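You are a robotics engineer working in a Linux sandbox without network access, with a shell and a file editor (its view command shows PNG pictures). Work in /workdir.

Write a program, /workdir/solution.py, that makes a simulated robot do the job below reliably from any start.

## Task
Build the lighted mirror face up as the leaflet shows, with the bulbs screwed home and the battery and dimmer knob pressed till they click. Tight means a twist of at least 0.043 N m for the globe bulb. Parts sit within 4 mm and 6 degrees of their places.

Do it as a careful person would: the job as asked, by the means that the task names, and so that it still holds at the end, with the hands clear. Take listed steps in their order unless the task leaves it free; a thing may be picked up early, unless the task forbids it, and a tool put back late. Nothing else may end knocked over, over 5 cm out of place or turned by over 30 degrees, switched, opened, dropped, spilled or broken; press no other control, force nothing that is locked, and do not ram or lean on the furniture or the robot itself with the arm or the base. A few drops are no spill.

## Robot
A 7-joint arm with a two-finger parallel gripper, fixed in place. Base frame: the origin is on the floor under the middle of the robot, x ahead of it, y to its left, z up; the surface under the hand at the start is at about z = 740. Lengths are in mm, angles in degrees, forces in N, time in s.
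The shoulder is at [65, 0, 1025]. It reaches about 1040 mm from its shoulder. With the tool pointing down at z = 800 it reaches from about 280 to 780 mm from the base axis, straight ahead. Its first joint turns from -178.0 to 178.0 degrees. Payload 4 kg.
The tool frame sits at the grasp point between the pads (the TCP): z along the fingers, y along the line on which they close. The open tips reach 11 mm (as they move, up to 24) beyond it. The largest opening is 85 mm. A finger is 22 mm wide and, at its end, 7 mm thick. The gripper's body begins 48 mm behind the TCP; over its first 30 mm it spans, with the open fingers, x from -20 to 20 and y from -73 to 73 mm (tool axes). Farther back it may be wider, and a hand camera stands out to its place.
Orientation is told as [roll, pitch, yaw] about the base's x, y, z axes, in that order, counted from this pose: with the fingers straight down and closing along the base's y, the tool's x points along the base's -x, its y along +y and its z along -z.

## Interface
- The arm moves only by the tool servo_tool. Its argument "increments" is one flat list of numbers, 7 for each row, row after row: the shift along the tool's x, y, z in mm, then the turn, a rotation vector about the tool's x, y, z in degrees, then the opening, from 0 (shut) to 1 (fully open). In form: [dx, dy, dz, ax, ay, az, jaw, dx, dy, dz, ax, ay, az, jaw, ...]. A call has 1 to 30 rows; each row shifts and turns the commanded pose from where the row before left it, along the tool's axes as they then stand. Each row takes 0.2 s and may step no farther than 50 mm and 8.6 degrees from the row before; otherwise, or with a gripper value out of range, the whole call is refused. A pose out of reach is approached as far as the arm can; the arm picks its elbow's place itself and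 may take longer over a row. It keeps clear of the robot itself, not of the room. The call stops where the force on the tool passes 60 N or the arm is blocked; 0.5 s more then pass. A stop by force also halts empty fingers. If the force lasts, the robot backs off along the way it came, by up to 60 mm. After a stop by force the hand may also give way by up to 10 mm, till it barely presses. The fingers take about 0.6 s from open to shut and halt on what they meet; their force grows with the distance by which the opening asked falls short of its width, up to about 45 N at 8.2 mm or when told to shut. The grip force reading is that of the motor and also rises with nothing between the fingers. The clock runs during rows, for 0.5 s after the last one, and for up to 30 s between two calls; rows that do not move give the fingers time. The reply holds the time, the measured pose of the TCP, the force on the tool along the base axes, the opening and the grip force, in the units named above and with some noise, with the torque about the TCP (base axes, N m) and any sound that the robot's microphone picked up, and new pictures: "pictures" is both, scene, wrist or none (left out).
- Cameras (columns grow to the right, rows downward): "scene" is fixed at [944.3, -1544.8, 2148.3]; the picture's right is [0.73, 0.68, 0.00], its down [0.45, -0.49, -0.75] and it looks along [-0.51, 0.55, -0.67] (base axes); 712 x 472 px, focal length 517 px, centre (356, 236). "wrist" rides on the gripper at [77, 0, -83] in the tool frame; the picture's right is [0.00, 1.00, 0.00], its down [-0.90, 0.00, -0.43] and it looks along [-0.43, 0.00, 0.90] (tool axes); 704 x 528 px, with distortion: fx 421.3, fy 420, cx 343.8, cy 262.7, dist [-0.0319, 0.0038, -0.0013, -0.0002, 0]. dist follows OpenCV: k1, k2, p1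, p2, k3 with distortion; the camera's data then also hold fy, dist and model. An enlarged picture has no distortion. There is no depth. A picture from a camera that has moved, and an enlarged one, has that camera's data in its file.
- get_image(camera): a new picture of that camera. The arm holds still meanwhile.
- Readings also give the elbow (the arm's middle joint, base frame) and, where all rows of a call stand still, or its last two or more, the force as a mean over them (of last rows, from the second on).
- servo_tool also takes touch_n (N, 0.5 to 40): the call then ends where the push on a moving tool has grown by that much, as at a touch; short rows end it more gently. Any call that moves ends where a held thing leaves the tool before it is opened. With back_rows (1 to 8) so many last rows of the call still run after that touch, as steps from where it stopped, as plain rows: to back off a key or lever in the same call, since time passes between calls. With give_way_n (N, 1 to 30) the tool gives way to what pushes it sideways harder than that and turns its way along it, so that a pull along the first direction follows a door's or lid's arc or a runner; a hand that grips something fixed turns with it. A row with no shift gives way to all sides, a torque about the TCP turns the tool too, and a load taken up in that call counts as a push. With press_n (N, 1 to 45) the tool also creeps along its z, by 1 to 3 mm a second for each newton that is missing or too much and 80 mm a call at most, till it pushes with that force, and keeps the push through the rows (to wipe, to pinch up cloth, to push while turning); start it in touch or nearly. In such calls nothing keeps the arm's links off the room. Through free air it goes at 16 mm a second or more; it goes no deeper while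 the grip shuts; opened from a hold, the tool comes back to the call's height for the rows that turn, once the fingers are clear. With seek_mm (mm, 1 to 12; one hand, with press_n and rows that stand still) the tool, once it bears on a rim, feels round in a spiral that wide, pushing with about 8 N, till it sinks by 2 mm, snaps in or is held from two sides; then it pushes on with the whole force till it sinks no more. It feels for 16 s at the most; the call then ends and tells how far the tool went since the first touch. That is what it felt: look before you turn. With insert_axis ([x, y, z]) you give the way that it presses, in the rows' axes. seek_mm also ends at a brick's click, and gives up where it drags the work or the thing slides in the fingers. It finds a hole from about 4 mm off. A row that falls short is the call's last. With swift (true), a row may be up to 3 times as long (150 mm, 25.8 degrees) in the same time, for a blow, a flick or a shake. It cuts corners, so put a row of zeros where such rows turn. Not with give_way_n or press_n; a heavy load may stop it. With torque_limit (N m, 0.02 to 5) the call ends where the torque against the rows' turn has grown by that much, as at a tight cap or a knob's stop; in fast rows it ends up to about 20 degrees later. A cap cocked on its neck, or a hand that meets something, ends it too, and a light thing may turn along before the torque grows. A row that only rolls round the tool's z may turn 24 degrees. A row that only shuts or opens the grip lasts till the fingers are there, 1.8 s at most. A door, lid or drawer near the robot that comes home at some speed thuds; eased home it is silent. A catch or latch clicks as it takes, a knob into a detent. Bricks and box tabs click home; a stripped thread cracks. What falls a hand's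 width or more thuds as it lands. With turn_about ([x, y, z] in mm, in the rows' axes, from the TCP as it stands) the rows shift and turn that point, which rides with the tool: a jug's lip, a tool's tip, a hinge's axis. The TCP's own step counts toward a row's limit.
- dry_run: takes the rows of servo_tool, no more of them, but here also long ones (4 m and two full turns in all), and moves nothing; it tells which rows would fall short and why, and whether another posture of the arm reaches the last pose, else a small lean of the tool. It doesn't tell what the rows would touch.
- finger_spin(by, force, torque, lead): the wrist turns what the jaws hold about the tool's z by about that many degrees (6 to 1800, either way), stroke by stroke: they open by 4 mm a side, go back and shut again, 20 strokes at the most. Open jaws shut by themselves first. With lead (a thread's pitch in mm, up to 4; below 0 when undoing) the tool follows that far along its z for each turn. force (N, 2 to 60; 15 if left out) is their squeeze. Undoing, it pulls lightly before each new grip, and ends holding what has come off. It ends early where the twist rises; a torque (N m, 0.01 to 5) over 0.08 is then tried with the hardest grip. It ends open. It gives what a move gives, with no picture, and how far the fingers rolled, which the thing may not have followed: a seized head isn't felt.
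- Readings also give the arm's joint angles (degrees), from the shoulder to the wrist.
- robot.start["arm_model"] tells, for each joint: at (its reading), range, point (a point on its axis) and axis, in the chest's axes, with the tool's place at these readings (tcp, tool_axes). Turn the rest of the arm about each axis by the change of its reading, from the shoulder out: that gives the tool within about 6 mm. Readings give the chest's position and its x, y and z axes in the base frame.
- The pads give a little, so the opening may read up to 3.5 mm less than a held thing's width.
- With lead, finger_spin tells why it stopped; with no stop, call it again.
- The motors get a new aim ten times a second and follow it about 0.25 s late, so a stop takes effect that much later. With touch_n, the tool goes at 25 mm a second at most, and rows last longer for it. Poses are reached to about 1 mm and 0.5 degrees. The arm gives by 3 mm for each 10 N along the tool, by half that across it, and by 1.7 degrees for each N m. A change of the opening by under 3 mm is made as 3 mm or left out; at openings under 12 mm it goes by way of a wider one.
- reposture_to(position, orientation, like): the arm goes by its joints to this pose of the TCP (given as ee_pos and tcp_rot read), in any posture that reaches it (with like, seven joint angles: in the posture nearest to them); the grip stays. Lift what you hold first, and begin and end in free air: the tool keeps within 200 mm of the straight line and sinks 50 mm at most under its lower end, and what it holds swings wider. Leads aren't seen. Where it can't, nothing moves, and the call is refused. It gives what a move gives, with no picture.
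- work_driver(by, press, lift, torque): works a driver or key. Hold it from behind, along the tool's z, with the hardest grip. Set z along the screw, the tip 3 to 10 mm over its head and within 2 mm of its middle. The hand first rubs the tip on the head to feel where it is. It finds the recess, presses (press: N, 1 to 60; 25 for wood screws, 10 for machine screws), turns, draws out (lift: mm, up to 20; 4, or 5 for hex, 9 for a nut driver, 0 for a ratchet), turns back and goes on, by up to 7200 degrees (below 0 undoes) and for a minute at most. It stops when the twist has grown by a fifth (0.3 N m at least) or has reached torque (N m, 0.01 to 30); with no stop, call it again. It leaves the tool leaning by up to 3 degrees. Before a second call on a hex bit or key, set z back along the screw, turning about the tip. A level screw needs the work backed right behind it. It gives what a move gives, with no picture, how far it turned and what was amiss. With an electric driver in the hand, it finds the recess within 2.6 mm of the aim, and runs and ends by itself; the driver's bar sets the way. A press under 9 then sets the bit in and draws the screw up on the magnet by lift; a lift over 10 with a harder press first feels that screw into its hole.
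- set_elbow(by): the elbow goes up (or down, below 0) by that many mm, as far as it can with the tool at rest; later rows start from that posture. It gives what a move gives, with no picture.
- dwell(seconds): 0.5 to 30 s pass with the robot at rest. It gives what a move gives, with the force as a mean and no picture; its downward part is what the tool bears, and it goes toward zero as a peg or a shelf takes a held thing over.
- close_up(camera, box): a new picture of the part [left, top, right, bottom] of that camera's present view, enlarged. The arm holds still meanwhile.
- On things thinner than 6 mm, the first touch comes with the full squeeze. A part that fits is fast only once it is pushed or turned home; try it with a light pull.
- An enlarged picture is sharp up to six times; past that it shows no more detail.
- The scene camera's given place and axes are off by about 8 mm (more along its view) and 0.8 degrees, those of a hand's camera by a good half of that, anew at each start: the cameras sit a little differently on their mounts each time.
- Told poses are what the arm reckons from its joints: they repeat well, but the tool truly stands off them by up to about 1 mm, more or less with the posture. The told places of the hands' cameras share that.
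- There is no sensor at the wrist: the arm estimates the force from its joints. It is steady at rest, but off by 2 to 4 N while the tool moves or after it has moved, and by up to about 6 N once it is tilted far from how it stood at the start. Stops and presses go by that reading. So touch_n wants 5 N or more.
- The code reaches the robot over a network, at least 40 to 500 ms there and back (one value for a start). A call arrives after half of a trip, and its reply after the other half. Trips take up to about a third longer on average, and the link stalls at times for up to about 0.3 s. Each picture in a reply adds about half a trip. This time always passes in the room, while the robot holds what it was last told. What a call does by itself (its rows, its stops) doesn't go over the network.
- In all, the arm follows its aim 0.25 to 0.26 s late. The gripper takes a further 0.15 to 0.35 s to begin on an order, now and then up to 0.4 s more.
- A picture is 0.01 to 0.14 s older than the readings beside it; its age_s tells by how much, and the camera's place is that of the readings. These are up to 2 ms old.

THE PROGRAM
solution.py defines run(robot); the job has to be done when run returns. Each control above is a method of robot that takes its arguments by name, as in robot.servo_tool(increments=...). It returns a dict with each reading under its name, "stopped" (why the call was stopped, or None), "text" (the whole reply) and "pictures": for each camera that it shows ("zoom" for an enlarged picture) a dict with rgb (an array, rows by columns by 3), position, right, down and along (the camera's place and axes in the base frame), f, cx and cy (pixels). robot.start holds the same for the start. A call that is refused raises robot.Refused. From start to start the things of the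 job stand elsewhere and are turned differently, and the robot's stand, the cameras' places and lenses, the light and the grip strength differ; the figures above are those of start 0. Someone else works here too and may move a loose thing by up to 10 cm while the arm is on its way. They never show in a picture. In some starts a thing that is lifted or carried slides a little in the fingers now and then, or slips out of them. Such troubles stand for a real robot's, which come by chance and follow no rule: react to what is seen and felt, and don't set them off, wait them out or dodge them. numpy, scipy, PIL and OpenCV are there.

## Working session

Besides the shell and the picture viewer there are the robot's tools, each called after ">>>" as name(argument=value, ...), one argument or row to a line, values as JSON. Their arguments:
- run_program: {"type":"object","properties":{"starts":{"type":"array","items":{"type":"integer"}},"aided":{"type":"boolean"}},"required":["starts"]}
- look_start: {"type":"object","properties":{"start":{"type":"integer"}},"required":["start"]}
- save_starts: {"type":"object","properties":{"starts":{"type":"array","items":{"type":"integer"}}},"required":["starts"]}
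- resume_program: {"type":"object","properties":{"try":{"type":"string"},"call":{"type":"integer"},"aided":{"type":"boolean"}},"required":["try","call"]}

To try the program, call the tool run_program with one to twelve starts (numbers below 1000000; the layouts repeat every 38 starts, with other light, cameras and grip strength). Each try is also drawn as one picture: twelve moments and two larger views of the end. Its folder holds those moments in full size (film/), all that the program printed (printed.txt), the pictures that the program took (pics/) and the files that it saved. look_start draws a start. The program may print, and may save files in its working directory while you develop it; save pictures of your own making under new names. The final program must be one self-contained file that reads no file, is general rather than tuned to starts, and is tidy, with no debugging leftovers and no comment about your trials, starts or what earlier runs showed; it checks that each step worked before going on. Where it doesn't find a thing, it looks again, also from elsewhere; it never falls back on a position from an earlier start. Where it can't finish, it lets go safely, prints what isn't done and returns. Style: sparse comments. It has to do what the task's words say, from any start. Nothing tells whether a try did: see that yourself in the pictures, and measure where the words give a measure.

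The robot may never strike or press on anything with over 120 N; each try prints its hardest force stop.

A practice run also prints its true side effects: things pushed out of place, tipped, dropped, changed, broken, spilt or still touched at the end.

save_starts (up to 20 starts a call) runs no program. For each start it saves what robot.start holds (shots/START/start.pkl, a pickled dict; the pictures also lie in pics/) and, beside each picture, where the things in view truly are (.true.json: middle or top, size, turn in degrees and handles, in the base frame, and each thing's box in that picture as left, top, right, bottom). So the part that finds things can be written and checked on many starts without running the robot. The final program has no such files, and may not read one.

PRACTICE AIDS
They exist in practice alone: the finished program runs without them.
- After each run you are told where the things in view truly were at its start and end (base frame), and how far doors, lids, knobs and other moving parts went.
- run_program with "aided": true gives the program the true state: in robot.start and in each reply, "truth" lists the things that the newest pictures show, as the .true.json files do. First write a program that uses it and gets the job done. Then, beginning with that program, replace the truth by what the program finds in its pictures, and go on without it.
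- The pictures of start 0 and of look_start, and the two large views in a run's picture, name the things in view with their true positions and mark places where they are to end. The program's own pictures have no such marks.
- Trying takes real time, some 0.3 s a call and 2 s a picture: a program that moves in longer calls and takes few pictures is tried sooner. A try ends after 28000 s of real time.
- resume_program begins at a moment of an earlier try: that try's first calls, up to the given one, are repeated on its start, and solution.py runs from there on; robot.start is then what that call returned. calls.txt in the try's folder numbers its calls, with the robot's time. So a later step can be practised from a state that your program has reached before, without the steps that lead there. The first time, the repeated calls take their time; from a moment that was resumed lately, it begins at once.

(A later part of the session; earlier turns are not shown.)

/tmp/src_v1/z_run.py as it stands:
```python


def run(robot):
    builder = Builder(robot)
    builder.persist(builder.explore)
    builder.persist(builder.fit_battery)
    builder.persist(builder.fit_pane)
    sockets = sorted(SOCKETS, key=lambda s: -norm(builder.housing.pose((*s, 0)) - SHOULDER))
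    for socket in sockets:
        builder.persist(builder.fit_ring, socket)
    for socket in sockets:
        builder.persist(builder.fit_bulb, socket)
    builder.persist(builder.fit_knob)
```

```bash
cd /workdir && cat src/g_handler.py
```

```text
# ---------------------------------------------------------------- picking up and putting down

# Width between the pads, and how far the TCP stays behind the part's origin.
GRIPS = {BATTERY: (45, 17.5), RING: (35, 20), KNOB: (26, 20), BULB: (37.6, 9)}
STANDOFF, HOVER = 45, 28
CUP, CUP_HEIGHT = 22, 39.4


class Hold:
    """A way to hold a part: the tool's pose in the part's frame, with the pads closing along the part's y."""

    def __init__(self, width, height, lean, side, cost, level=0):
        R = hand(side, lean)
        self.tool, self.width, self.cost = Pose(level * Z - height * R[:, 2], R), width, cost


def holds(shape, leans, sides=(0, 180), ups=(0, 2.5)):
    width, height = GRIPS[shape]
    return [Hold(width, height + up, lean, side, lean / 6 + up / 2 + 2 * (shape is BULB and side == 0 and lean > 0))
            for lean in leans for side in sides for up in ups + (6,) * (shape is BULB)]


def any_holds(shape):
    return holds(shape, (0, 22, 45, 68, 90, 112) if shape is BULB else (0, 12, 24, 36))


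def awkward_holds():
    """Holds on a bulb's globe that are askew to its axis, and holds on its cap."""
    askew = [Hold(GRIPS[BULB][0], height, lean, side, height / 3)
             for lean, side, height in product((20, 35, 50, 68, 90), range(0, 360, 14), (11, 17))
             if 0.1 < abs(toward(lean)[1] * toward(side)[1]) < 0.48]
    return askew + [Hold(13.4, height, lean, side, 20, -37) for height, lean, side in product((15, 19), (68, 90), (0, 180))]


def spun(shape, pose):
    """The poses in which the part looks the same."""
    return [pose @ Pose(R=turn(a * Z)) for a in range(0, 360, 180 if shape is BATTERY else 15)]


def strain(tool):
    """A cost for poses near the arm's limits."""
    return max(0, 8 - ease(tool)) / 2 + max(0, abs(roll(tool)) - 100) / 15 + angle(tool.R[:, 2], -Z) / 25


def reachable(*tools):
    return all(ease(tool) > 0 for tool in tools) and abs(roll(tools[0])) < 165


class Handler(Bench):
    def landings(self, shape, tool_in_part, width, goals, things):
        """The tool poses that bring the part to one of these goals, with their costs, the best first."""
        tools = [(pose @ tool_in_part, goal) for goal in goals for pose in spun(shape, goal)]
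        tools = [(tool, goal) for tool, goal in tools if tool.R[2, 2] < -0.3 and reachable(tool, tool.moved((HOVER + 10) * Z))]
        if not tools:
            return []
        gaps = self.gaps([tool.moved(4 * Z) for tool, _ in tools], width + 9, things)
        return sorted([(strain(tool) - min(gap, 16) / 3, tool, goal) for (tool, goal), gap in zip(tools, gaps) if gap > 1],
                      key=lambda landing: landing[0])

    def approaches(self, thing, hold, things):
        """The tool poses and openings from which the part can be taken this way, with their costs."""
        tools = [pose @ hold.tool for pose in spun(thing.shape, thing.pose)]
        tools = [tool for tool in tools if tool.R[2, 2] < -0.4 and reachable(tool, tool.back(STANDOFF), tool.moved(STANDOFF * Z))]
        found = []
        for spare in (15, 8) if tools else ():
            jaw = hold.width + spare
            lowest = np.minimum(self.gaps(tools, hold.width, things), self.gaps(tools, jaw, [*things, thing]))
            beside = np.min([self.gaps([tool.back(d).moved(4 * Z) for tool in tools], jaw, things) for d in (0, 14, 30)], 0)
            found += [(hold.cost + strain(tool) - min(gap, 7) - spare / 5, tool, jaw)
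                      for tool, low, gap in zip(tools, lowest, beside) if low > 0.7 and gap > 1.5]
        return found

    def plans(self, thing, ways, goals, things=None):
        """Grasps that can bring the part to one of these goals: (cost, hold, tool pose, opening), the best first."""
        things, found = [t for t in things or self.things if t is not thing], []
        for hold in ways:
            approaches = self.approaches(thing, hold, things)
            landings = approaches and self.landings(thing.shape, hold.tool, hold.width, goals, things)
            found += [(cost + landings[0][0], hold, tool, jaw) for cost, tool, jaw in approaches if landings]
        return sorted(found, key=lambda plan: plan[0])

    def inspect(self, thing):
        """Measure a loose part anew from close by."""
        views = self.close_looks(thing.pose.p, thing)
        if not refine(thing, views, self.things, 16, 6):
            self.forget(thing)
            self.take_stock(views)
            raise Trouble(f'the {thing.shape.name} is not where it was')
        say('inspected', self.told(thing))
        self.take_stock(views)

    def pick(self, thing, plans):
        for _, hold, tool, jaw in plans[:12]:
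            path = self.route(tool.back(STANDOFF), [tool])
            if path:
                break
        else:
            raise Trouble(f'no way to take the {thing.shape.name}')
        self.arm.jaw = jaw
        self.follow(*path)
        view, planned = self.snap(), tool @ hold.tool.inverse()
        seen = Thing(thing.shape, planned)
        score = fit(seen, [view], (2, 2, 0.7), (1, 1, 2 if thing.shape is BATTERY else 0.01), self.but(thing), reach=3)
        say('pick', self.told(seen), score, 'moved', seen.pose.p - planned.p, 'lean', angle(hold.tool.R[:, 2], -Z), 'jaw', jaw, 'roll', roll(tool), 'ease', ease(tool))
        if score < 0.45 or norm(seen.pose.p - planned.p) > 4:
            self.inspect(thing)
            raise Trouble(f'the {thing.shape.name} has moved')
        tool = seen.pose @ hold.tool
        self.follow(tool.back(28))
        self.arm.move(tool, step=5, touch_n=8)
        if norm(self.arm.pose.p - tool.p) > 3:
            self.back_off()
            self.inspect(thing)
            raise Trouble(f'the fingers were stopped on their way to the {thing.shape.name}')
        self.held = Thing(thing.shape, self.arm.pose.inverse() @ seen.pose)
        self.held.pose.p[1] = 0
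        self.forget(thing)
        self.arm.grip(hold.width - 6.5)
        say('gripped', self.arm.width, self.held.pose.p)
        if abs(self.arm.width - hold.width) > 3:
            self.release()
            raise Trouble(f'the {thing.shape.name} was not gripped')
        self.carry(self.arm.pose.moved(STANDOFF * Z), step=15)

    def carry(self, *path, **options):
        self.follow(*path, **options)
        if not self.arm.holding:
            raise Trouble(f'the {self.held.shape.name} slipped out')

    def back_off(self, distance=STANDOFF):
        self.arm.move(self.arm.pose.back(distance), step=15)

    def release(self, spare=10):
        """Let go; returns the part at the pose in which it was left."""
        thing, self.held = Thing(self.held.shape, self.arm.pose @ self.held.pose), None
        if self.gaps([self.arm.pose], self.arm.width, self.things) < 2:
            self.arm.move(self.arm.pose.moved(3 * Z))
        self.arm.grip(self.arm.width + spare)
        self.back_off()
        return thing

    def see_held(self, view):
        """Measure how the part sits between the pads; returns it in the base frame."""
        shape, expected = self.held.shape, view.tool @ self.held.pose
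        slides = grid(10, 1)[:, (0, 2, 1)] @ view.tool.R.T
        slide = slides[(scan(Thing(shape, expected), [view], slides) - 0.01 * norm(slides)).argmax()]
        stayed, slid = Thing(shape, expected), Thing(shape, expected.moved(slide))
        loose = 2 if shape is BULB else 0.5
        scores = (fit(stayed, [view], (0.7, 0.5, 0.7), (loose, 1.5, 0.5), reach=1.5),
                  fit(slid, [view], (3, 0.5, 3), (loose, 6, 0.5), reach=3) - 0.08)
        best = (stayed, slid)[np.argmax(scores)]
        say('in hand', self.told(best), np.array(scores), 'change', view.tool.local(best.pose.p) - self.held.pose.p, turn_of(expected.R.T @ best.pose.R))
        if max(scores) > 0.35:
            self.held.pose = view.tool.inverse() @ best.pose
        return Thing(shape, view.tool @ self.held.pose)

    def bring(self, goals, height):
        """Carry the part to `height` over the handiest of these goals; returns that goal, spun to suit the hand."""
        tool_in_part = self.held.pose.inverse()
        for _, tool, goal in self.landings(self.held.shape, tool_in_part, self.arm.width, goals, self.things)[:12]:
            hover = tool.moved(height * Z)
            lookouts = [self.aimed(goal.p - 12 * Z, tool.R, distance, 0.35) for distance in (175, 205)]
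            lookouts = [pose for pose in lookouts if ease(pose) > 0 and self.gaps([pose], self.arm.width, self.things, self.held) > 15]
            first = [*lookouts, hover.moved(20 * Z)][0]
            path = self.route(first, [hover, tool])
            if path:
                self.carry(*path)
                return tool @ self.held.pose
        raise Trouble(f'no way to put the {self.held.shape.name} in its place')

    def insert(self, host, seats, depth):
        """Lower the held part into one of these seats on `host`, which it enters `depth` mm before it rests."""
        def above(height):
            return (host.pose @ seat).moved(height * Z) @ self.held.pose.inverse()

        for _ in range(3):
            seat = host.pose.inverse() @ self.bring([host.pose @ seat for seat in seats], depth + HOVER)
            views = [self.snap()]
            self.track(host, views, self.see_held(views[0]))
            self.carry(above(depth + HOVER))
            views.append(self.snap())
            if not self.track(host, views, self.see_held(views[1])):
                self.refind(host)
                continue
            self.carry(above(depth + 14), step=10)
            self.carry(above(depth + 4), step=5)
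            say('entry', (self.arm.pose.p - above(depth + 4).p))
            short = np.clip(3.5 - self.gaps([above(0)], self.arm.width, self.things)[0], 0, depth / 3)
            self.arm.move(above(short - 1), step=3, touch_n=7)
            say('lowered', (self.arm.pose.p - above(0).p), bool(self.arm.reply['stopped']), self.arm.reply['wrist_force'])
            if self.arm.holding and self.arm.pose.p[2] > above(depth / 2).p[2]:
                self.arm.stay(10, press_n=9, seek_mm=3, insert_axis=(-Z @ self.arm.pose.R).tolist())
                say('SOUGHT', (self.arm.pose.p - above(0).p), self.arm.reply['stopped'])
            if self.arm.holding and self.arm.pose.p[2] < above(depth / 2).p[2]:
                return
            self.carry(self.arm.pose.moved(HOVER * Z), step=10)
        raise Trouble(f'the {self.held.shape.name} did not go in')

    def drags(self, bulb):
        """Ways to slide a bulb to where it can be taken, the fingertips set on its globe: (tool pose, shift), the best first."""
        others, out, found, useless = self.but(bulb), bearing(bulb.pose.p - SHOULDER), [], []
        least = [min(bulb.gap(thing), 2) - 1.5 for thing in others]
        for heading, lean, side in product(bearing(self.tray.pose.R[:, 0]) + np.arange(0, 360, 5), (0, 10, 20), (90, -90)):
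            tool = Pose(bulb.pose.p, hand(heading, lean, out)).back(CUP_HEIGHT)
            for shift in np.outer(range(0, 160, 10), toward(heading + side)):
                moved, poses = Thing(BULB, bulb.pose.moved(shift)), [tool.moved(shift), tool.moved(shift).back(STANDOFF)]
                blocked = any(moved.gap(thing) < gap for thing, gap in zip(others, least))
                if blocked or not reachable(*poses) or self.gaps(poses, CUP, others).min() < 2.5:
                    break
                room = min(thing.distance(moved.pose.p + 25 * Z) for thing in others if thing.shape is not BOARD)
                found.append((norm(shift) / 8 + lean / 4 + strain(tool) - min(room, 60), tool, shift))
        for _, tool, shift in sorted(found, key=lambda drag: drag[0]):
            if shift.any() and all(norm(shift - other) > 9 for other in useless):
                if self.plans(Thing(BULB, bulb.pose.moved(shift)), any_holds(BULB), self.free_spots(BULB), others):
                    yield tool, shift
                else:
                    useless.append(shift)

    def drag(self, bulb):
        for tool, shift in islice(self.drags(bulb), 6):
            path = self.route(tool.back(STANDOFF), [tool, tool.moved(shift)])
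            if path:
                say('drag', shift @ self.frame.R, angle(tool.R[:, 2], -Z))
                self.arm.jaw = CUP
                self.follow(*path)
                self.follow(tool.back(8), step=15)
                self.arm.move(tool.back(-3), step=2, touch_n=5)
                pressing = self.arm.pose.back(-2)
                say('cupped', tool.local(self.arm.pose.p), self.arm.reply['stopped'], self.arm.reply['wrist_force'])
                self.arm.move(pressing, pressing.moved(shift), step=4, touch_n=18)
                say('dragged', tool.moved(shift).local(self.arm.pose.p), self.arm.reply['stopped'], self.arm.reply['wrist_force'])
                bulb.pose = bulb.pose.moved((self.arm.pose.p - tool.p) * (1, 1, 0))
                self.arm.move(self.arm.pose.back(6), step=2)
                self.back_off()
                self.inspect(bulb)
                return bulb

    def free_holes(self):
        seats = [Pose(np.add(hole, 22 * Z)) for hole in TRAY_HOLES]
        return [seat for seat in seats if all(t.distance(self.tray.pose(seat.p[None])) > 24 for t in self.loose)]

    def free_spots(self, shape):
        """Resting poses on open stretches of the mat."""
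        spots = self.frame([(u, v, 25) for u in range(190, 400, 20) for v in range(-140, -60, 20)])
        room = np.min([t.distance(spots) for t in [self.tray, *self.loose]], 0)
        spots = spots[np.argsort(norm(spots - SHOULDER) / 40 - np.minimum(room, 70))[:3]]
        if shape is not BULB:
            return [Pose(spot - 11 * Z, self.frame.R) for spot in spots]
        return [Pose(spot, turn((bearing(SHOULDER - spot) + d) * Z) @ turn(68 * Y)) for spot in spots for d in (-40, 0, 40)]

    def lay_down(self):
        goal = self.bring(self.free_spots(self.held.shape), HOVER)
        self.see_held(self.snap())
        tool = goal @ self.held.pose.inverse()
        self.carry(tool.moved(8 * Z), step=20)
        self.arm.move(tool.moved(-1.5 * Z), step=3, touch_n=5)
        return self.leave()

    def stand_in_tray(self):
        self.insert(self.tray, self.free_holes(), 13)
        return self.leave()

    def leave(self):
        thing = self.release()
        self.things.append(thing)
        self.loose.append(thing)
        self.inspect(thing)
        return thing
```

```bash
cd /workdir && cat src/h_builder.py src/z_run.py
```

```text
# ---------------------------------------------------------------- building the mirror

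TORQUE, PITCH = 0.08, 2.8


class Seat:
    """A part's place: the height of its origin when home, when merely put in, and as it first meets the housing."""

    def __init__(self, shape, at, home, rest, entry, leans):
        self.shape, self.leans, self.travel, self.depth = shape, leans, rest - home, entry - rest
        self.home, self.rest = Pose((*at, home)), Pose((*at, rest))
        self.part = Thing(shape, None)


def flat(yaw, dip):
    """Tool axes in the pane's frame: the pads above and below it, the fingers along y turned by `yaw` and dipped."""
    along = toward(90 - yaw)
    return turn(-dip * X) @ np.c_[np.cross(-Z, along), -Z, along]


def at_edge(x, yaw, dip, above, depth=0):
    """A tool pose at the pane's lower front edge."""
    R = flat(yaw, dip)
    return Pose((x, -110, -PANE_THICKNESS) + R @ (0, -above, depth), R)


def tipped(pose, y, degrees):
    """The pane's pose with its front raised about the line across its underside at y."""
    pivot = Pose((0, y, -PANE_THICKNESS))
    return pose @ pivot @ Pose(R=turn(-degrees * X)) @ pivot.inverse()


def stroke(centre, heading, lean, sweep):
    """Leaning tool poses that turn a globe clockwise about the vertical."""
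    return [Pose(centre - (sweep - a) * PITCH / 360 * Z, hand(heading + a, lean, heading + a)).back(GRIPS[BULB][1])
            for a in np.linspace(sweep, -sweep, 13)]


def rolled(a, b):
    """How far the hand turns clockwise from pose a to pose b."""
    return wrap(bearing(a.R[:, 1]) - bearing(b.R[:, 1]))


class Builder(Handler):
    def fetch(self, shape, ways, goals):
        """Pick up the part of this kind that is easiest to bring to the goals."""
        if not self.stock(shape) and not self.search(shape, self.arm.pose.p, 3):
            raise Trouble(f'a {shape.name} was not found')
        for _ in range(6):
            parts = sorted(self.stock(shape), key=lambda t: norm(t.pose.p - SHOULDER))
            for thing in parts:
                plans = self.plans(thing, ways, goals)
                if plans:
                    return self.pick(thing, plans)
            if not any(self.shift(thing) for thing in parts if thing in self.loose):
                break
        raise Trouble(f'no way to take a {shape.name}')

    def shift(self, thing):
        """Move a part to where it is easier to take, a bulb into the tray if it can; tells whether there was a way."""
        say('shift', self.told(thing))
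        self.inspect(thing)
        spots = self.free_spots(thing.shape)
        options = [(any_holds(thing.shape), spots, self.lay_down)]
        if thing.shape is BULB:
            holes = [self.tray.pose @ hole for hole in self.free_holes()]
            options = [(holds(BULB, (20, 32, 44), sides=(180,)), holes, self.stand_in_tray), *options,
                       (awkward_holds(), spots, self.lay_down)]
        for ways, goals, put in options:
            plans = self.plans(thing, ways, goals)
            if plans:
                self.pick(thing, plans)
                return put()
        return thing.shape is BULB and self.drag(thing)

    def height_in(self, seat, views):
        """How far above its home these pictures show a part in the seat, or None if they show none."""
        home, others = self.housing.pose @ seat.home, self.but(seat.part)
        tries = [Thing(seat.shape, home.moved(z * Z)) for z in np.arange(0, seat.travel + 2, 1.5)]
        seen = max(tries, key=lambda t: evidence(t, views, others, 0.6))
        score = fit(seen, views, (0.7, 0.7, 1.5), 0.5, others, reach=2)
        if seat.shape in (BATTERY, KNOB):
            score = confirmed(seen, views, others)
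        off = home.local(seen.pose.p)
        say('in seat', self.told(seen), score, agreement(seen, views, others), off)
        if score > 0.45 and norm(off[:2]) < 3 and abs(off[2] - seat.travel / 2) < seat.travel / 2 + 3:
            return off[2]

    def measure(self, seat, view):
        """The part's height above its home, from this picture or else from closer looks; None if it isn't there."""
        height = view and self.height_in(seat, [view])
        if height is None:
            views = self.close_looks(self.housing.pose(seat.rest.p + 12 * Z), seat.part)
            if not self.track(self.housing, views):
                self.refind(self.housing)
                views = self.close_looks(self.housing.pose(seat.rest.p + 12 * Z), seat.part)
            height = self.height_in(seat, views)
        self.things, self.built = self.but(seat.part), [thing for thing in self.built if thing is not seat.part]
        if height is not None:
            self.count_in(seat, height)
        elif seat.shape is RING:
            self.find_cocked(seat, views)
        return height

    def find_cocked(self, seat, views):
        """Count a ring that hangs askew on its socket among the loose parts."""
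        top = self.housing.pose(seat.home.p + 12 * Z)
        poses = [Pose(top, turn(tilt * toward(way))) for tilt in (18, 36) for way in range(0, 360, 30)]
        ring = Thing(RING, best_fit(RING, [*poses, Pose(top + 7 * Z)], views, self.things, 9))
        say('cocked', self.told(ring), agreement(ring, views, self.things))
        if agreement(ring, views, self.things) > 0.5:
            self.things.append(ring)
            self.loose.append(ring)

    def count_in(self, seat, height):
        seat.part.pose = self.housing.pose @ seat.home.moved(height * Z)
        self.things.append(seat.part)
        self.built.append(seat.part)

    def install(self, seat):
        shape, height = seat.shape, None
        if seat.part in self.things or self.missing(shape):
            height = self.measure(seat, self.look(self.housing.pose(seat.rest.p), 230))
        if height is None:
            self.fetch(shape, holds(shape, seat.leans), [self.housing.pose @ seat.rest])
            self.arm.clicks = 0
            self.insert(self.housing, [seat.rest], seat.depth)
            self.release()
            self.count_in(seat, seat.travel)
            height = self.measure(seat, self.snap())
        if height is not None and shape is not RING:
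            self.screw_home(seat.part) if shape is BULB else self.press_home(seat.part)
            height = self.measure(seat, self.snap())
        if height is None:
            self.dropped = True
            raise Trouble(f'the {shape.name} is not in its place')
        if height > 2.5:
            raise Trouble(f'the {shape.name} is not home')

    def fit_bulb(self, seat, ring, done):
        if seat.part not in self.things:
            self.install(ring)
        self.install(seat)
        self.housing.shape = housing_with(done)

    def press_home(self, part):
        """Push on the part with shut fingers until it has clicked."""
        top, out = part.pose(8 * Z), bearing(part.pose.p - SHOULDER)
        tools = [Pose(top, hand(out + swivel, lean, out)).back(fingertip(0)) for lean in (0, 8, 16) for swivel in (0, 40, -40)]
        tool = next((tool for tool in tools if ease(tool.moved(15 * Z)) > 6), tools[-1])
        self.arm.grip(0)
        self.travel(tool.moved(15 * Z))
        self.arm.move(tool.moved(-5 * Z), step=3, touch_n=6)
        say('touched', self.arm.pose.p - tool.p)
        aim = self.arm.pose
        for advance in (6, 3, 3, *[1.5] * 14):
            aim, start = aim.moved(-advance * Z), aim
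            pushed, force = self.arm.move(aim, step=2, start=start), self.arm.reply['wrist_force'][2]
            say('   pressed', self.arm.pose.p - tool.p, self.arm.reply['wrist_force'])
            if not pushed or force > (20 if self.arm.clicks else 51):
                break
        self.arm.move(self.arm.pose.moved(60 * Z), step=15)
        self.arm.grip(70)
        if not self.arm.clicks:
            raise Trouble(f'the {part.shape.name} did not click')

    def screw_home(self, bulb):
        tight = self.screw(bulb)
        self.back_off()
        if not tight:
            raise Trouble('the bulb did not come tight')

    def screw(self, bulb):
        centre, others = bulb.pose.p, self.but(bulb)
        out, self.arm.jaw = bearing(centre - SHOULDER), GRIPS[BULB][0] + 12
        upright = Pose(centre + GRIPS[BULB][1] * Z, hand(out))
        path = ease(upright.back(32)) > 2 and self.route(upright.back(32), [upright])
        if path:
            self.follow(*path)
            self.follow(upright, step=8, touch_n=10)
            return self.spin()
        for lean, sweep, swivel in product((14, 22, 30, 38), (45, 35), (0, 15, -15)):
            poses = stroke(centre, out + swivel, lean, sweep)
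            lowest = [pose.moved(-8 * Z) for pose in poses]
            if min(map(ease, [poses[0].back(32), *poses, *lowest])) > 3 and self.gaps(lowest, self.arm.jaw, others).min() > 2:
                path = self.route(poses[0].back(32), poses[::3])
                if path:
                    say('wind', lean, sweep, swivel)
                    self.follow(*path)
                    self.follow(poses[0], step=8, touch_n=10)
                    return self.wind(centre, out + swivel, lean, sweep)
        raise Trouble('no way to turn the bulb')

    def spin(self):
        stops = 0
        for _ in range(7):
            reply = self.arm.note(self.robot.finger_spin(by=400, force=15, torque=TORQUE, lead=PITCH))
            say('spin', reply['stopped'], reply['fingers rolled'], self.arm.pose.p, self.arm.width)
            stops = ('twist' in (reply['stopped'] or '')) * (1 + stops * (reply['fingers rolled'] < 60))
            if stops == 2:
                return True
        return False

    def wind(self, centre, heading, lean, sweep):
        """Screw in a bulb that the hand can only reach leaning, until two strokes in a row meet its resistance."""
        width, lowest, turned, stops, aim = GRIPS[BULB][0], self.housing.pose.p[2] + GLOBE_HOME, 0, 0, None
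        while stops < 2 and turned < 4 * 360:
            poses = stroke(np.r_[centre[:2], max(centre[2] - turned * PITCH / 360, lowest)], heading, lean, sweep)
            if aim:
                self.follow(*[pose for pose in poses[:0:-1] if rolled(pose, aim) > 3], poses[0], start=aim)
            self.arm.grip(width - 3.5)
            say('   grip', self.arm.width, self.arm.reply['gripper_force'], self.arm.pose.p - poses[0].p)
            free = self.arm.move(*poses[1:], start=poses[0], torque_limit=0.25)
            aim = poses[-1] if free else self.arm.pose
            say('   stroke', free, rolled(poses[0], aim), turned, self.arm.reply['moment'], self.arm.reply['wrist_force'])
            turned += max(rolled(poses[0], aim), 20)
            stops = (not free) * (1 + stops * (rolled(poses[0], aim) < 45))
            self.arm.grip(width + 12)
        return stops == 2

    def pane_moves(self, x, yaw):
        """The tool's poses to pinch the pane, lift it, hang it on the far sockets and let its front down."""
        pane, grip, seat = self.pane.pose, at_edge(x, yaw, 0, 1.5), self.housing.pose.moved(PANE_THICKNESS * Z)
        pinch = pane @ at_edge(x, yaw, 27 + max(yaw - 15, 0) / 5, 9)
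        lifted = tipped(pane, 72 if pane.p[2] > seat.p[2] - 5 else 49, 11) @ grip
        hung = tipped(seat.moved(SOCKET_TOP * Z), 68, 8) @ grip
        raised = Pose(lifted.p * (1, 1, 0) + (hung.p[2] + 25) * Z, turn((bearing(pane.R[:, 0]) - bearing(seat.R[:, 0])) * Z) @ hung.R)
        lowering = [seat.moved(z * Z) @ at_edge(x, yaw, dip, 11, depth)
                    for z, dip, depth in ((22, 27, 0), (14, 35, -12), (-3, 35, -14), (-3, 35, -60))]
        return [pinch.back(STANDOFF).moved(70 * Z), pinch.back(STANDOFF), pinch], [lifted, raised], hung, lowering

    def pane_plans(self):
        """Places and yaws for the grip on the pane, the best first, each with the loose parts that are in its way."""
        found, fixed = [], self.but(self.pane, self.housing, *self.loose)
        for x, yaw in product((-60, -45, -30, -15, 5), (10, 15, 20, 25, 30, 36)):
            pinch, lift, hung, lowering = self.pane_moves(x, yaw)
            poses = [*pinch, *lift, hung, *lowering]
            room = min(map(ease, poses))
            if room > 0 and min(self.gaps([*pinch, *lowering], 22, fixed).min(), self.gaps([*lift, hung], 3, fixed).min()) > -0.5:
                blockers = [t for t in self.loose if min(Thing(HAND, pose).gap(t) for pose in poses) < 4]
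                found.append((abs(x + 30) / 20 + abs(yaw - 15) / 8 - min(room, 14) / 2 + len(blockers), x, yaw, blockers))
        return [plan[1:] for plan in sorted(found, key=lambda plan: plan[0])]

    def shut_in(self, thing):
        """Whether the seated pane would keep the hand from this part."""
        seated = Thing(PANE, self.housing.pose.moved(PANE_THICKNESS * Z))
        things = [seated, *self.but(self.pane, *self.loose)]
        return thing.gap(seated) < 3 or thing.gap(seated) < 45 and not self.plans(
            thing, any_holds(thing.shape), self.free_spots(thing.shape), things)

    def clear_way(self):
        for _ in range(8):
            blockers = [thing for *_, things in self.pane_plans()[:1] for thing in things]
            if not any(self.shift(t) for t in [*filter(self.shut_in, self.loose), *blockers] if t in self.loose):
                break

    def see_pane(self):
        """Measure the pane from above; tells whether it is down on the housing."""
        views = self.overviews(self.pane, 290)
        score = fit(self.pane, views, (4, 4, 10), 2, self.but(self.housing), reach=5)
        if score < 0.45:
            views = self.overviews(self.pane, 380)
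            levels = (self.table + 33, *self.housing.pose.p[2] + PANE_THICKNESS + np.array([0, SOCKET_TOP]))
            hints = [Pose((*self.pane.pose.p[:2], z), self.housing.pose.R) for z in levels]
            seen, score = max((find_large(PANE, views, hint, 120, range(-24, 25, 3), []) for hint in hints), key=lambda f: f[1])
            if score < 0.4:
                raise Trouble('the pane was not found again')
            self.pane.pose = seen.pose
        if abs(self.pane.pose.p[2] - self.table - 33) < 2.5 and angle(self.pane.pose.R[:, 2], Z) < 2:
            self.level(self.pane, self.table + 33, views)
        off = self.housing.pose.local(self.pane.pose.p) - PANE_THICKNESS * Z
        say('pane', self.told(self.pane), score, off)
        if norm(off) < 60:
            self.track(self.housing, views)
            off = self.housing.pose.local(self.pane.pose.p) - PANE_THICKNESS * Z
        return norm(off) < 3.5 and angle(self.pane.pose.R[:, 2], Z) < 2.5

    def fit_pane(self):
        if norm(self.pane.pose.p - self.housing.pose.p) > 60:
            self.clear_way()
        if not self.see_pane():
            self.hang_pane()
            if not self.see_pane():
                raise Trouble('the pane is not down on the housing')
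        self.pane.pose = Pose((*self.pane.pose.p[:2], self.housing.pose.p[2] + PANE_THICKNESS), self.housing.pose.R)
        self.built.append(self.pane)

    def hang_pane(self):
        self.arm.jaw = 22
        for x, yaw, blockers in self.pane_plans():
            pinch, lift, hung, lowering = self.pane_moves(x, yaw)
            path = not blockers and self.route(pinch[0], [*pinch[1:], *lift, hung, *lowering])
            if path:
                break
        else:
            raise Trouble('no way to take the pane')
        say('pane plan', x, yaw)
        self.follow(*path)
        self.follow(pinch[1], step=30)
        seen = Thing(PANE, self.pane.pose)
        score = fit(seen, [self.snap()], 1, 0.3, self.but(self.pane), reach=2)
        say('pane edge', score, seen.pose.p - self.pane.pose.p)
        if score < 0.4 or norm(seen.pose.p - self.pane.pose.p) > 3:
            self.follow(pinch[0])
            raise Trouble('the pane has moved')
        self.follow(pinch[2], step=10, touch_n=10)
        self.arm.grip(0)
        try:
            self.follow(lift[0], step=3, sweep=1.5, start=pinch[2])
            self.follow(lift[1], step=8, sweep=2, start=lift[0])
            say('lifted', self.arm.width, self.arm.reply['joint angles'], self.arm.pose.p - lift[1].p, self.arm.reply['wrist_force'])
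            if not self.arm.holding:
                raise Trouble('the pane was not gripped')
            self.follow(hung.moved(20 * Z), step=20)
            self.follow(hung.moved(6 * Z), step=6)
            self.follow(hung.moved(-7 * Z), step=3)
        except Trouble:
            self.abandon_pane(x, yaw)
            raise
        bent = norm(turn_of(self.arm.pose.R @ hung.R.T))
        say('probe', bent, turn_of(self.arm.pose.R @ hung.R.T) @ self.housing.pose.R, self.arm.pose.p - hung.moved(-7 * Z).p)
        missed = bent > 0.75
        last = hung.moved((0 if missed else -14) * Z)
        self.follow(last, step=3, start=hung.moved(-7 * Z))
        self.arm.jaw = 22
        if missed:
            lowering = [lowering[0], lowering[0].back(60)]
        self.pane.pose = self.housing.pose.moved((PANE_THICKNESS + SOCKET_TOP * missed) * Z)
        self.follow(*lowering[:-1], step=3, sweep=3, start=last)
        self.follow(lowering[-1], step=10, start=lowering[-2])
        self.follow(self.arm.pose.moved(100 * Z))
        self.arm.jaw = 85

    def abandon_pane(self, x, yaw):
        """Set the pane down where it is, if it is still held, and draw the hand away."""
        if self.arm.holding:
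            self.arm.move(self.arm.pose.moved(-90 * Z), step=4, touch_n=8)
        self.pane.pose = Pose((self.arm.pose @ at_edge(x, yaw, 0, 1.5).inverse()).p, self.housing.pose.R)
        self.arm.grip(22)
        self.back_off(60)

    def recover(self):
        """After a mishap: raise the hand, put down what it holds, and look for what it has lost."""
        self.arm.move(self.arm.pose.moved(30 * Z), step=15)
        if self.held and self.arm.holding:
            shape, tool = self.held.shape, self.held.pose.inverse()
            holes = [self.tray.pose @ hole for hole in self.free_holes() if shape is BULB]
            self.stand_in_tray() if self.landings(shape, tool, self.arm.width, holes, self.things) else self.lay_down()
        elif self.held:
            lost, self.held, self.dropped = self.held, None, True
            self.arm.jaw = 85
            self.search(lost.shape, self.arm.pose(lost.pose.p), 1)

    def persist(self, step, *arguments):
        """Do a step, trying again after each mishap; returns what kept it from being done, or None."""
        trouble = None
        for _ in range(8):
            try:
                if trouble:
                    self.recover()
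                return step(*arguments)
            except (Trouble, self.robot.Refused) as mishap:
                say('TROUBLE', step.__name__, mishap)
                trouble = mishap
        return trouble

    def steps(self):
        yield 'finding the kit', self.explore
        yield 'the battery', self.install, Seat(BATTERY, POCKET, -10, 2, 8, (0, 12))
        yield 'the pane', self.fit_pane
        sockets = sorted(SOCKETS, key=lambda s: -norm(self.housing.pose((*s, 0)) - SHOULDER))
        rings = [Seat(RING, socket, 10, 10, 29, (0, 12, 24)) for socket in sockets]
        for i, ring in enumerate(rings):
            yield f'ring {i + 1}', self.install, ring
        for i, ring in enumerate(rings):
            yield f'bulb {i + 1}', self.fit_bulb, Seat(BULB, sockets[i], GLOBE_HOME, 52.5, 57.5, (0, 15, 28)), ring, sockets[:i + 1]
        yield 'the knob', self.install, Seat(KNOB, SHAFT, 11, 13, 20, (0, 12, 24))

    def withdraw(self):
        if self.held and self.arm.holding:
            self.persist(self.recover)
        if self.held and self.arm.holding:
            self.arm.move(self.arm.pose.moved(-300 * Z), step=5, touch_n=6)
            self.release()
        self.arm.move(self.arm.pose.back(40), self.arm.pose.back(40).moved(60 * Z), step=20)


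def run(robot):
    builder = Builder(robot)
    for name, *step in builder.steps():
        say('=====', name, builder.arm.reply['clock'])
        trouble = builder.persist(*step)
        if trouble:
            print(f'Not done: {name} and all that follows it in the leaflet ({trouble}).')
            break
    else:
        print('The mirror is built.')
    builder.withdraw()
```

```bash
cd /workdir && cat mk.sh dev/ed.py dev/calls.py dev/hist.py dev/grab.py dev/lib.py dev/scene.py; ls dev; cat dev/debug*.py 2>/dev/null | head -120
```

```text
#!/bin/bash
# mk.sh [main file] : debug build ; mk.sh final : clean build ; RES="021_start1 213" mk.sh : replays that log up to that call first
cd /workdir
if [ "$1" = final ]; then cat src/[a-z]_*.py | grep -v '^ *say(' > solution.py
else cat src/[a-y]_*.py ${1:-src/z_run.py} dev/debug.py > solution.py
[ -n "$RES" ] && echo "RESUME = ('${RES% *}', ${RES#* })" >> solution.py
fi
python -m py_compile solution.py
def sub(path, old, new):
    path='/workdir/src/'+path
    s=open(path).read(); assert s.count(old)==1,(path,old[:70],s.count(old)); open(path,'w').write(s.replace(old,new))
def between(path, a, b, new):
    path='/workdir/src/'+path
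    s=open(path).read(); assert s.count(a)==1,(a,s.count(a)); i=s.index(a); j=s.index(b,i+1) if b else len(s); open(path,'w').write(s[:i]+new+s[j:])
A,B,C,D,E,F,G,H='a_geometry.py b_parts.py c_vision.py d_arm.py e_find.py f_bench.py g_handler.py h_builder.py'.split()
import pickle,sys,numpy as np
np.set_printoptions(suppress=True,precision=1,linewidth=200)
st,C=pickle.load(open(f'/workdir/runs/{sys.argv[1]}/calls.pkl','rb'))
for i in range(int(sys.argv[2])-1,int(sys.argv[3])):
    n,k,o,who=C[i]
    if n=='dry_run' and len(sys.argv)<5: continue
    ks={a:b for a,b in k.items() if a not in('increments','camera')}
    if o is None: print(i+1,n,'refused'); continue
    if n in('get_image','dry_run'): print(i+1,n,who[-3:-1],o['text'][:200] if n=='dry_run' else ''); continue
    print(i+1,n,who[-4:-1],len(k.get('increments',[]))//7,ks,o['clock'],o['ee_pos'],o['tcp_rot'],'F',o['wrist_force'],'M',o['moment'],'w',o['grip_width'],(o['stopped'] or '')[:70],[l for l in o['text'].split('\n') if 'heard' in l], o['joint angles'] if len(sys.argv)>4 else '')
"""hist.py run [from to]: every change of the true poses seen at get_image calls"""
import pickle,sys,numpy as np
st,C=pickle.load(open(f'/workdir/runs/{sys.argv[1]}/calls.pkl','rb')); a,b=map(int,sys.argv[2:4]) if len(sys.argv)>3 else (0,10**6)
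seen=set()
for i,c in enumerate(C):
    if c[0]=='get_image' and c[2] and 'truth' in c[2]:
        new=[]
        for t in c[2]['truth']:
            if not any(k[0]==t['name'] and np.abs(np.subtract(k[1],t['centre'])).max()<1.5 for k in seen):
                seen.add((t['name'],tuple(t['centre'])))
                if t['centre'][2]<830 or 'bulb' in t['name'] and t['centre'][2]<835: new.append(f"{t['name'].split()[-1]}{[int(x) for x in t['centre']]} t{t['tilt']} y{t['yaw']:.0f}")
        if new and a<=i<=b: print(i+1,c[3][-3:-1],*new)
"""grab.py run method : replays a run and stores the state at each call of that Builder method in /tmp/grab_RUN.pkl"""
exec(open('/workdir/dev/lib.py').read())
def grab(run, method, keep=lambda *a: True):
    REC=[]
    def hook(ns):
        old=getattr(ns['Builder'],method)
        def f(s,*a,**k):
            r=ns['replay']; T=r.calls[r.i-1][2].get('truth') or []
            vs=[v for x in a if isinstance(x,list) for v in x if isinstance(v,ns['View'])]
            ts=[x for x in a if isinstance(x,ns['Thing'])]
            idx=[next(i for i in range(r.i-1,-1,-1) if r.calls[i][0]=='get_image' and np.allclose(r.calls[i][2]['pictures']['wrist']['position'],v.told.p)) for v in vs]
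            pk=lambda t:(t.shape.name,t.pose.p.copy(),t.pose.R.copy())
            c=s.camera
            REC.append(dict(i=r.i,things=[pk(t) for t in s.things],built=[s.things.index(t) for t in s.built],args=[pk(t) for t in ts],views=idx,T=T,cam=(c.mount.p,c.mount.R,c.correction.p,c.correction.R),held=s.held and pk(s.held)))
            return old(s,*a,**k)
        setattr(ns['Builder'],method,f)
    replay(run,hook); pickle.dump(REC,open(f'/workdir/data/grab_{run}_{method}.pkl','wb')); return REC
def unpack(r,rec):
    c=rec['cam']; cam=Camera(Pose(c[0],c[1])); cam.correction=Pose(c[2],c[3]); cam.doubt=.6
    mk=lambda t:Thing(globals()[t[0].upper()],Pose(t[1],t[2]))
    return [mk(t) for t in rec['things']],[mk(t) for t in rec['args']],[r.view(i,cam) for i in rec['views']]
if __name__=='__main__' and len(sys.argv)>2: print(len(grab(sys.argv[1],sys.argv[2])))
import glob, pickle, time, sys
for f in sorted(glob.glob('/workdir/src/[a-y]_*.py')): exec(compile(open(f).read(), f, 'exec'))
np.set_printoptions(suppress=True, precision=2, linewidth=170)
def load(s):
    d = pickle.load(open(f'/workdir/data/set{s}.pkl', 'rb')); st = d['start']
    class Rb: start = st
    cam = Camera(Arm(Rb).pose.inverse() @ camera_pose(st['pictures']['wrist'])); V = {}
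    for n, (p, w) in d['views'].items():
        p['rgb'] = cv2.imdecode(p['rgb'], 1); V[n] = View(p, cam, w)
    return d, V, cam, Pose(*d['H'])
def draw(v, things, others=(), k=2, box=None):
    im = v.rgb[:, :, ::-1].copy(); im[~v.clear] = im[~v.clear] // 2 + np.array([60, 0, 60], np.uint8)
    im = cv2.resize(im, None, fx=k, fy=k, interpolation=cv2.INTER_CUBIC)
    for t in things:
        for p in v.project(t.pose(shown(t, v, others)[:, 0])): cv2.circle(im, tuple(np.round(((p + .5) * k - .5) * 8).astype(int)), 9, (0, 0, 255), -1, cv2.LINE_AA, 3)
    if box is not None:
        c = ((v.project(box[0]) + .5) * k).astype(int); r = int(box[1]); im = cv2.copyMakeBorder(im, 900, 900, 900, 900, 0); c = np.clip(c + 900, r, 4000); im = im[c[1] - r:c[1] + r, c[0] - r:c[0] + r]
    return im
def sheet(ims, cols, out='/tmp/a.png'):
    ims = list(ims)
    while len(ims) % cols: ims.append(ims[0] * 0)
    cv2.imwrite(out, np.vstack([np.hstack(ims[i:i + cols]) for i in range(0, len(ims), cols)]))
def calibrated(s):
    d, V, cam, H = load(s); h = Thing(HOUSING, H.moved(786 * Z)); vs = [V[n] for n in V if n[0] in 'fc']
    fit(h, vs, 10, (.01, .01, 3), reach=6, free_camera=True); a = fit(h, vs, 10, (.01, .01, 3), reach=2, free_camera=True)
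    cam.doubt = .8
    for v in V.values(): v.mask_fingers(.8)
    return d, V, cam, H, h, a
class Replay:
    """feeds recorded replies back, so that explore() can be re-run offline"""
    class Refused(Exception): pass
    def __init__(s, folder):
        s.start, s.calls = pickle.load(open(f'/workdir/runs/{folder}/calls.pkl', 'rb')); s.i = 0
    def reply(s, i):
        o = dict(s.calls[i][2]); o['pictures'] = {n: {**p, 'rgb': cv2.imdecode(p['rgb'], 1)} for n, p in o['pictures'].items()}; return o
    def view(s, i, cam):
        w = next(c[2]['grip_width'] for c in s.calls[i::-1] if c[2] and 'grip_width' in c[2])
        return View(s.reply(i)['pictures']['wrist'], cam, w)
    def __getattr__(s, name):
        def call(**k):
            assert s.calls[s.i][0] == name, (s.i, name, s.calls[s.i][0]); s.i += 1
            if s.calls[s.i - 1][2] is None: raise s.Refused()
            return s.reply(s.i - 1)
        return call
def say(*a): print(*[round(float(x), 2) if isinstance(x, (float, np.floating)) else x for x in a])
def rebind(things):
    for t in things: t.shape = globals()[t.shape.name.upper()]
def compare(th, T):
    key = {'battery': 'pack'}.get(th.shape.name, th.shape.name); c = th.pose((0, 0, -8 * (th.shape is BULB)))
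    t = min([t for t in T if t['name'].endswith(key)], key=lambda t: norm(c - t['centre']), default=None)
    if t is None: return 'no truth'
    return f"{th.shape.name} err {np.round(c - t['centre'], 1)} tilt {angle(th.pose.R[:, 2], Z):.0f}/{t['tilt']}" + (f" yaw {wrap(2 * (bearing(th.pose.R[:, 0]) - t['yaw'])) / 2:.1f}" if key == 'pack' else '')
def replay(folder, hook=None, stop=None):
    """re-run that try's own solution.py offline; hook(ns) may patch it"""
    src = open(f'/workdir/runs/{folder}/solution.py').read().split('import pickle, sys, time, traceback')[0]
    ns = {}; exec(src, ns); r = Replay(folder); ns['say'] = lambda *a: None; ns['Bench'].told = lambda s, t: ''; ns['replay'] = r
    if hook: hook(ns)
    try: ns['run'](r)
    except (SystemExit, IndexError): pass
    return ns
"""offline Builders from stored scenes: data/scenes/N.pkl = dict(things=[(name,p,R)], cam, start)"""
__name__='x'; exec(open('/workdir/dev/grab.py').read())
import os
Bench.told=lambda s,t:f"{t.shape.name}@{np.round(s.frame.local(t.pose.p)).astype(int)} t{angle(t.pose.R[:, 2], Z):.0f}"
def store(run):
    def hook(ns):
        def f(s,*a,**k):
            c=s.camera; os.makedirs('/workdir/data/scenes',exist_ok=True)
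            pickle.dump(dict(things=[(t.shape.name,t.pose.p.copy(),t.pose.R.copy()) for t in s.things],cam=(c.mount.p,c.mount.R,c.correction.p,c.correction.R)),open(f"/workdir/data/scenes/{run.split('start')[1]}.pkl",'wb')); raise SystemExit
        ns['Builder'].install=f
    replay(run,hook)
def scene(n):
    d=pickle.load(open(f'/workdir/data/scenes/{n}.pkl','rb')); th=[Thing(globals()[t[0].upper()],Pose(t[1],t[2])) for t in d['things']]
    b=Builder.__new__(Builder); b.things=th; b.housing=th[0]; b.table=th[0].pose.p[2]-46; b.tray=th[1]; b.frame=Pose(th[0].pose.p-46*Z,th[0].pose.R)
    b.loose=[t for t in th if t.shape in KIT]; b.pane=[t for t in th if t.shape is PANE][0]; b.built=[]; b.held=None; b.dropped=False
    b.tray.pose=Pose((*b.tray.pose.p[:2],b.table+21),turn(bearing(b.tray.pose.R[:,0])*Z)); b.things[2].pose=b.tray.pose; b.pane.pose=Pose((*b.pane.pose.p[:2],b.table+33),turn(bearing(b.pane.pose.R[:,0])*Z))
    c=d['cam']; b.camera=Camera(Pose(c[0],c[1])); b.camera.correction=Pose(c[2],c[3])
    return b
base.py
cal0.npy
calls.py
collect.py
debug.py
ed.py
exp.py
explore_main.py
exsum.py
geo.py
grab.py
hist.py
k1.py
k2.py
kin.py
lib.py
m1.py
m2.py
pop.py
run.py
scene.py
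sheet.py
wind1.py
wind2.py

import pickle, sys, time, traceback
np.set_printoptions(suppress=True, precision=2, linewidth=200)
LOG = open('log.txt', 'w'); CALLS = []; TRUTH = []; RESUME = None
def say(*a):
    print(f'[{len(CALLS)}]', *[round(float(x), 2) if isinstance(x, (float, np.floating)) else x for x in a], file=LOG, flush=True)
class Recorder:
    def __init__(s, robot):
        s.robot, s.start, s.Refused, s.old = robot, robot.start, robot.Refused, []
        if RESUME: s.start, s.old = pickle.load(open(f'/workdir/runs/{RESUME[0]}/calls.pkl', 'rb')); s.old = s.old[:RESUME[1]]
    def live(s, name, k):
        if len(CALLS) >= len(s.old): return getattr(s.robot, name)(**k)
        n, _, o, who = s.old[len(CALLS)]; assert n == name, (len(CALLS), n, name, who)
        if o is None: raise s.Refused()
        return {**o, 'pictures': {n: {**p, 'rgb': cv2.imdecode(p['rgb'], 1)} for n, p in o['pictures'].items()}}
    def __getattr__(s, name):
        def call(**k):
            who = [f.name for f in traceback.extract_stack()[:-1]][-5:]
            try: o = s.live(name, k)
            except s.Refused as e:
                CALLS.append((name, k, None, who)); say('REFUSED', name, e); raise
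            c = dict(o); c['pictures'] = {n: {**p, 'rgb': cv2.imencode('.png', p['rgb'])[1]} for n, p in o.get('pictures', {}).items()}
            if name != 'get_image': c.pop('truth', None)
            elif 'truth' in o: TRUTH[:] = o['truth']
            CALLS.append((name, k, c, who))
            if o.get('stopped') and 'as much as' not in o['stopped'] and 'twist' not in o['stopped']: say('STOPPED', o['stopped'])
            if 'heard' in o['text']: say('HEARD', [l for l in o['text'].split('\n') if 'heard' in l])
            if 'out of reach' in o['text'] and name != 'dry_run': say('REACH', [l for l in o['text'].split('\n') if 'out of reach' in l])
            return o
        return call
_run = run
def run(robot):
    t = time.time()
    try: _run(Recorder(robot))
    finally:
        say('real time', time.time() - t, 'cpu', time.process_time())
        pickle.dump((dict(robot.start), CALLS), open('calls.pkl', 'wb'))
def _told(self, th):
    key = {'battery': 'pack'}.get(th.shape.name, th.shape.name); c = th.pose((0, 0, {'bulb': -8, 'pane': -1.5}.get(th.shape.name, 0)))
    where = f"{th.shape.name}@{np.round(self.frame.local(th.pose.p)).astype(int)} t{angle(th.pose.R[:, 2], Z):.0f}"
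    t = min([t for t in TRUTH if t['name'].endswith(key)], key=lambda t: norm(c - t['centre']), default=None)
    if t is None or norm(c - t['centre']) > 30: return where
    return where + f"/{t['tilt']} err{np.round(c - t['centre'], 1)}" + (f" yaw{wrap(2 * (bearing(th.pose.R[:, 0]) - t['yaw'])) / 2:.1f}" if key in ('pack', 'pane') else '')
Bench.told = _told
```

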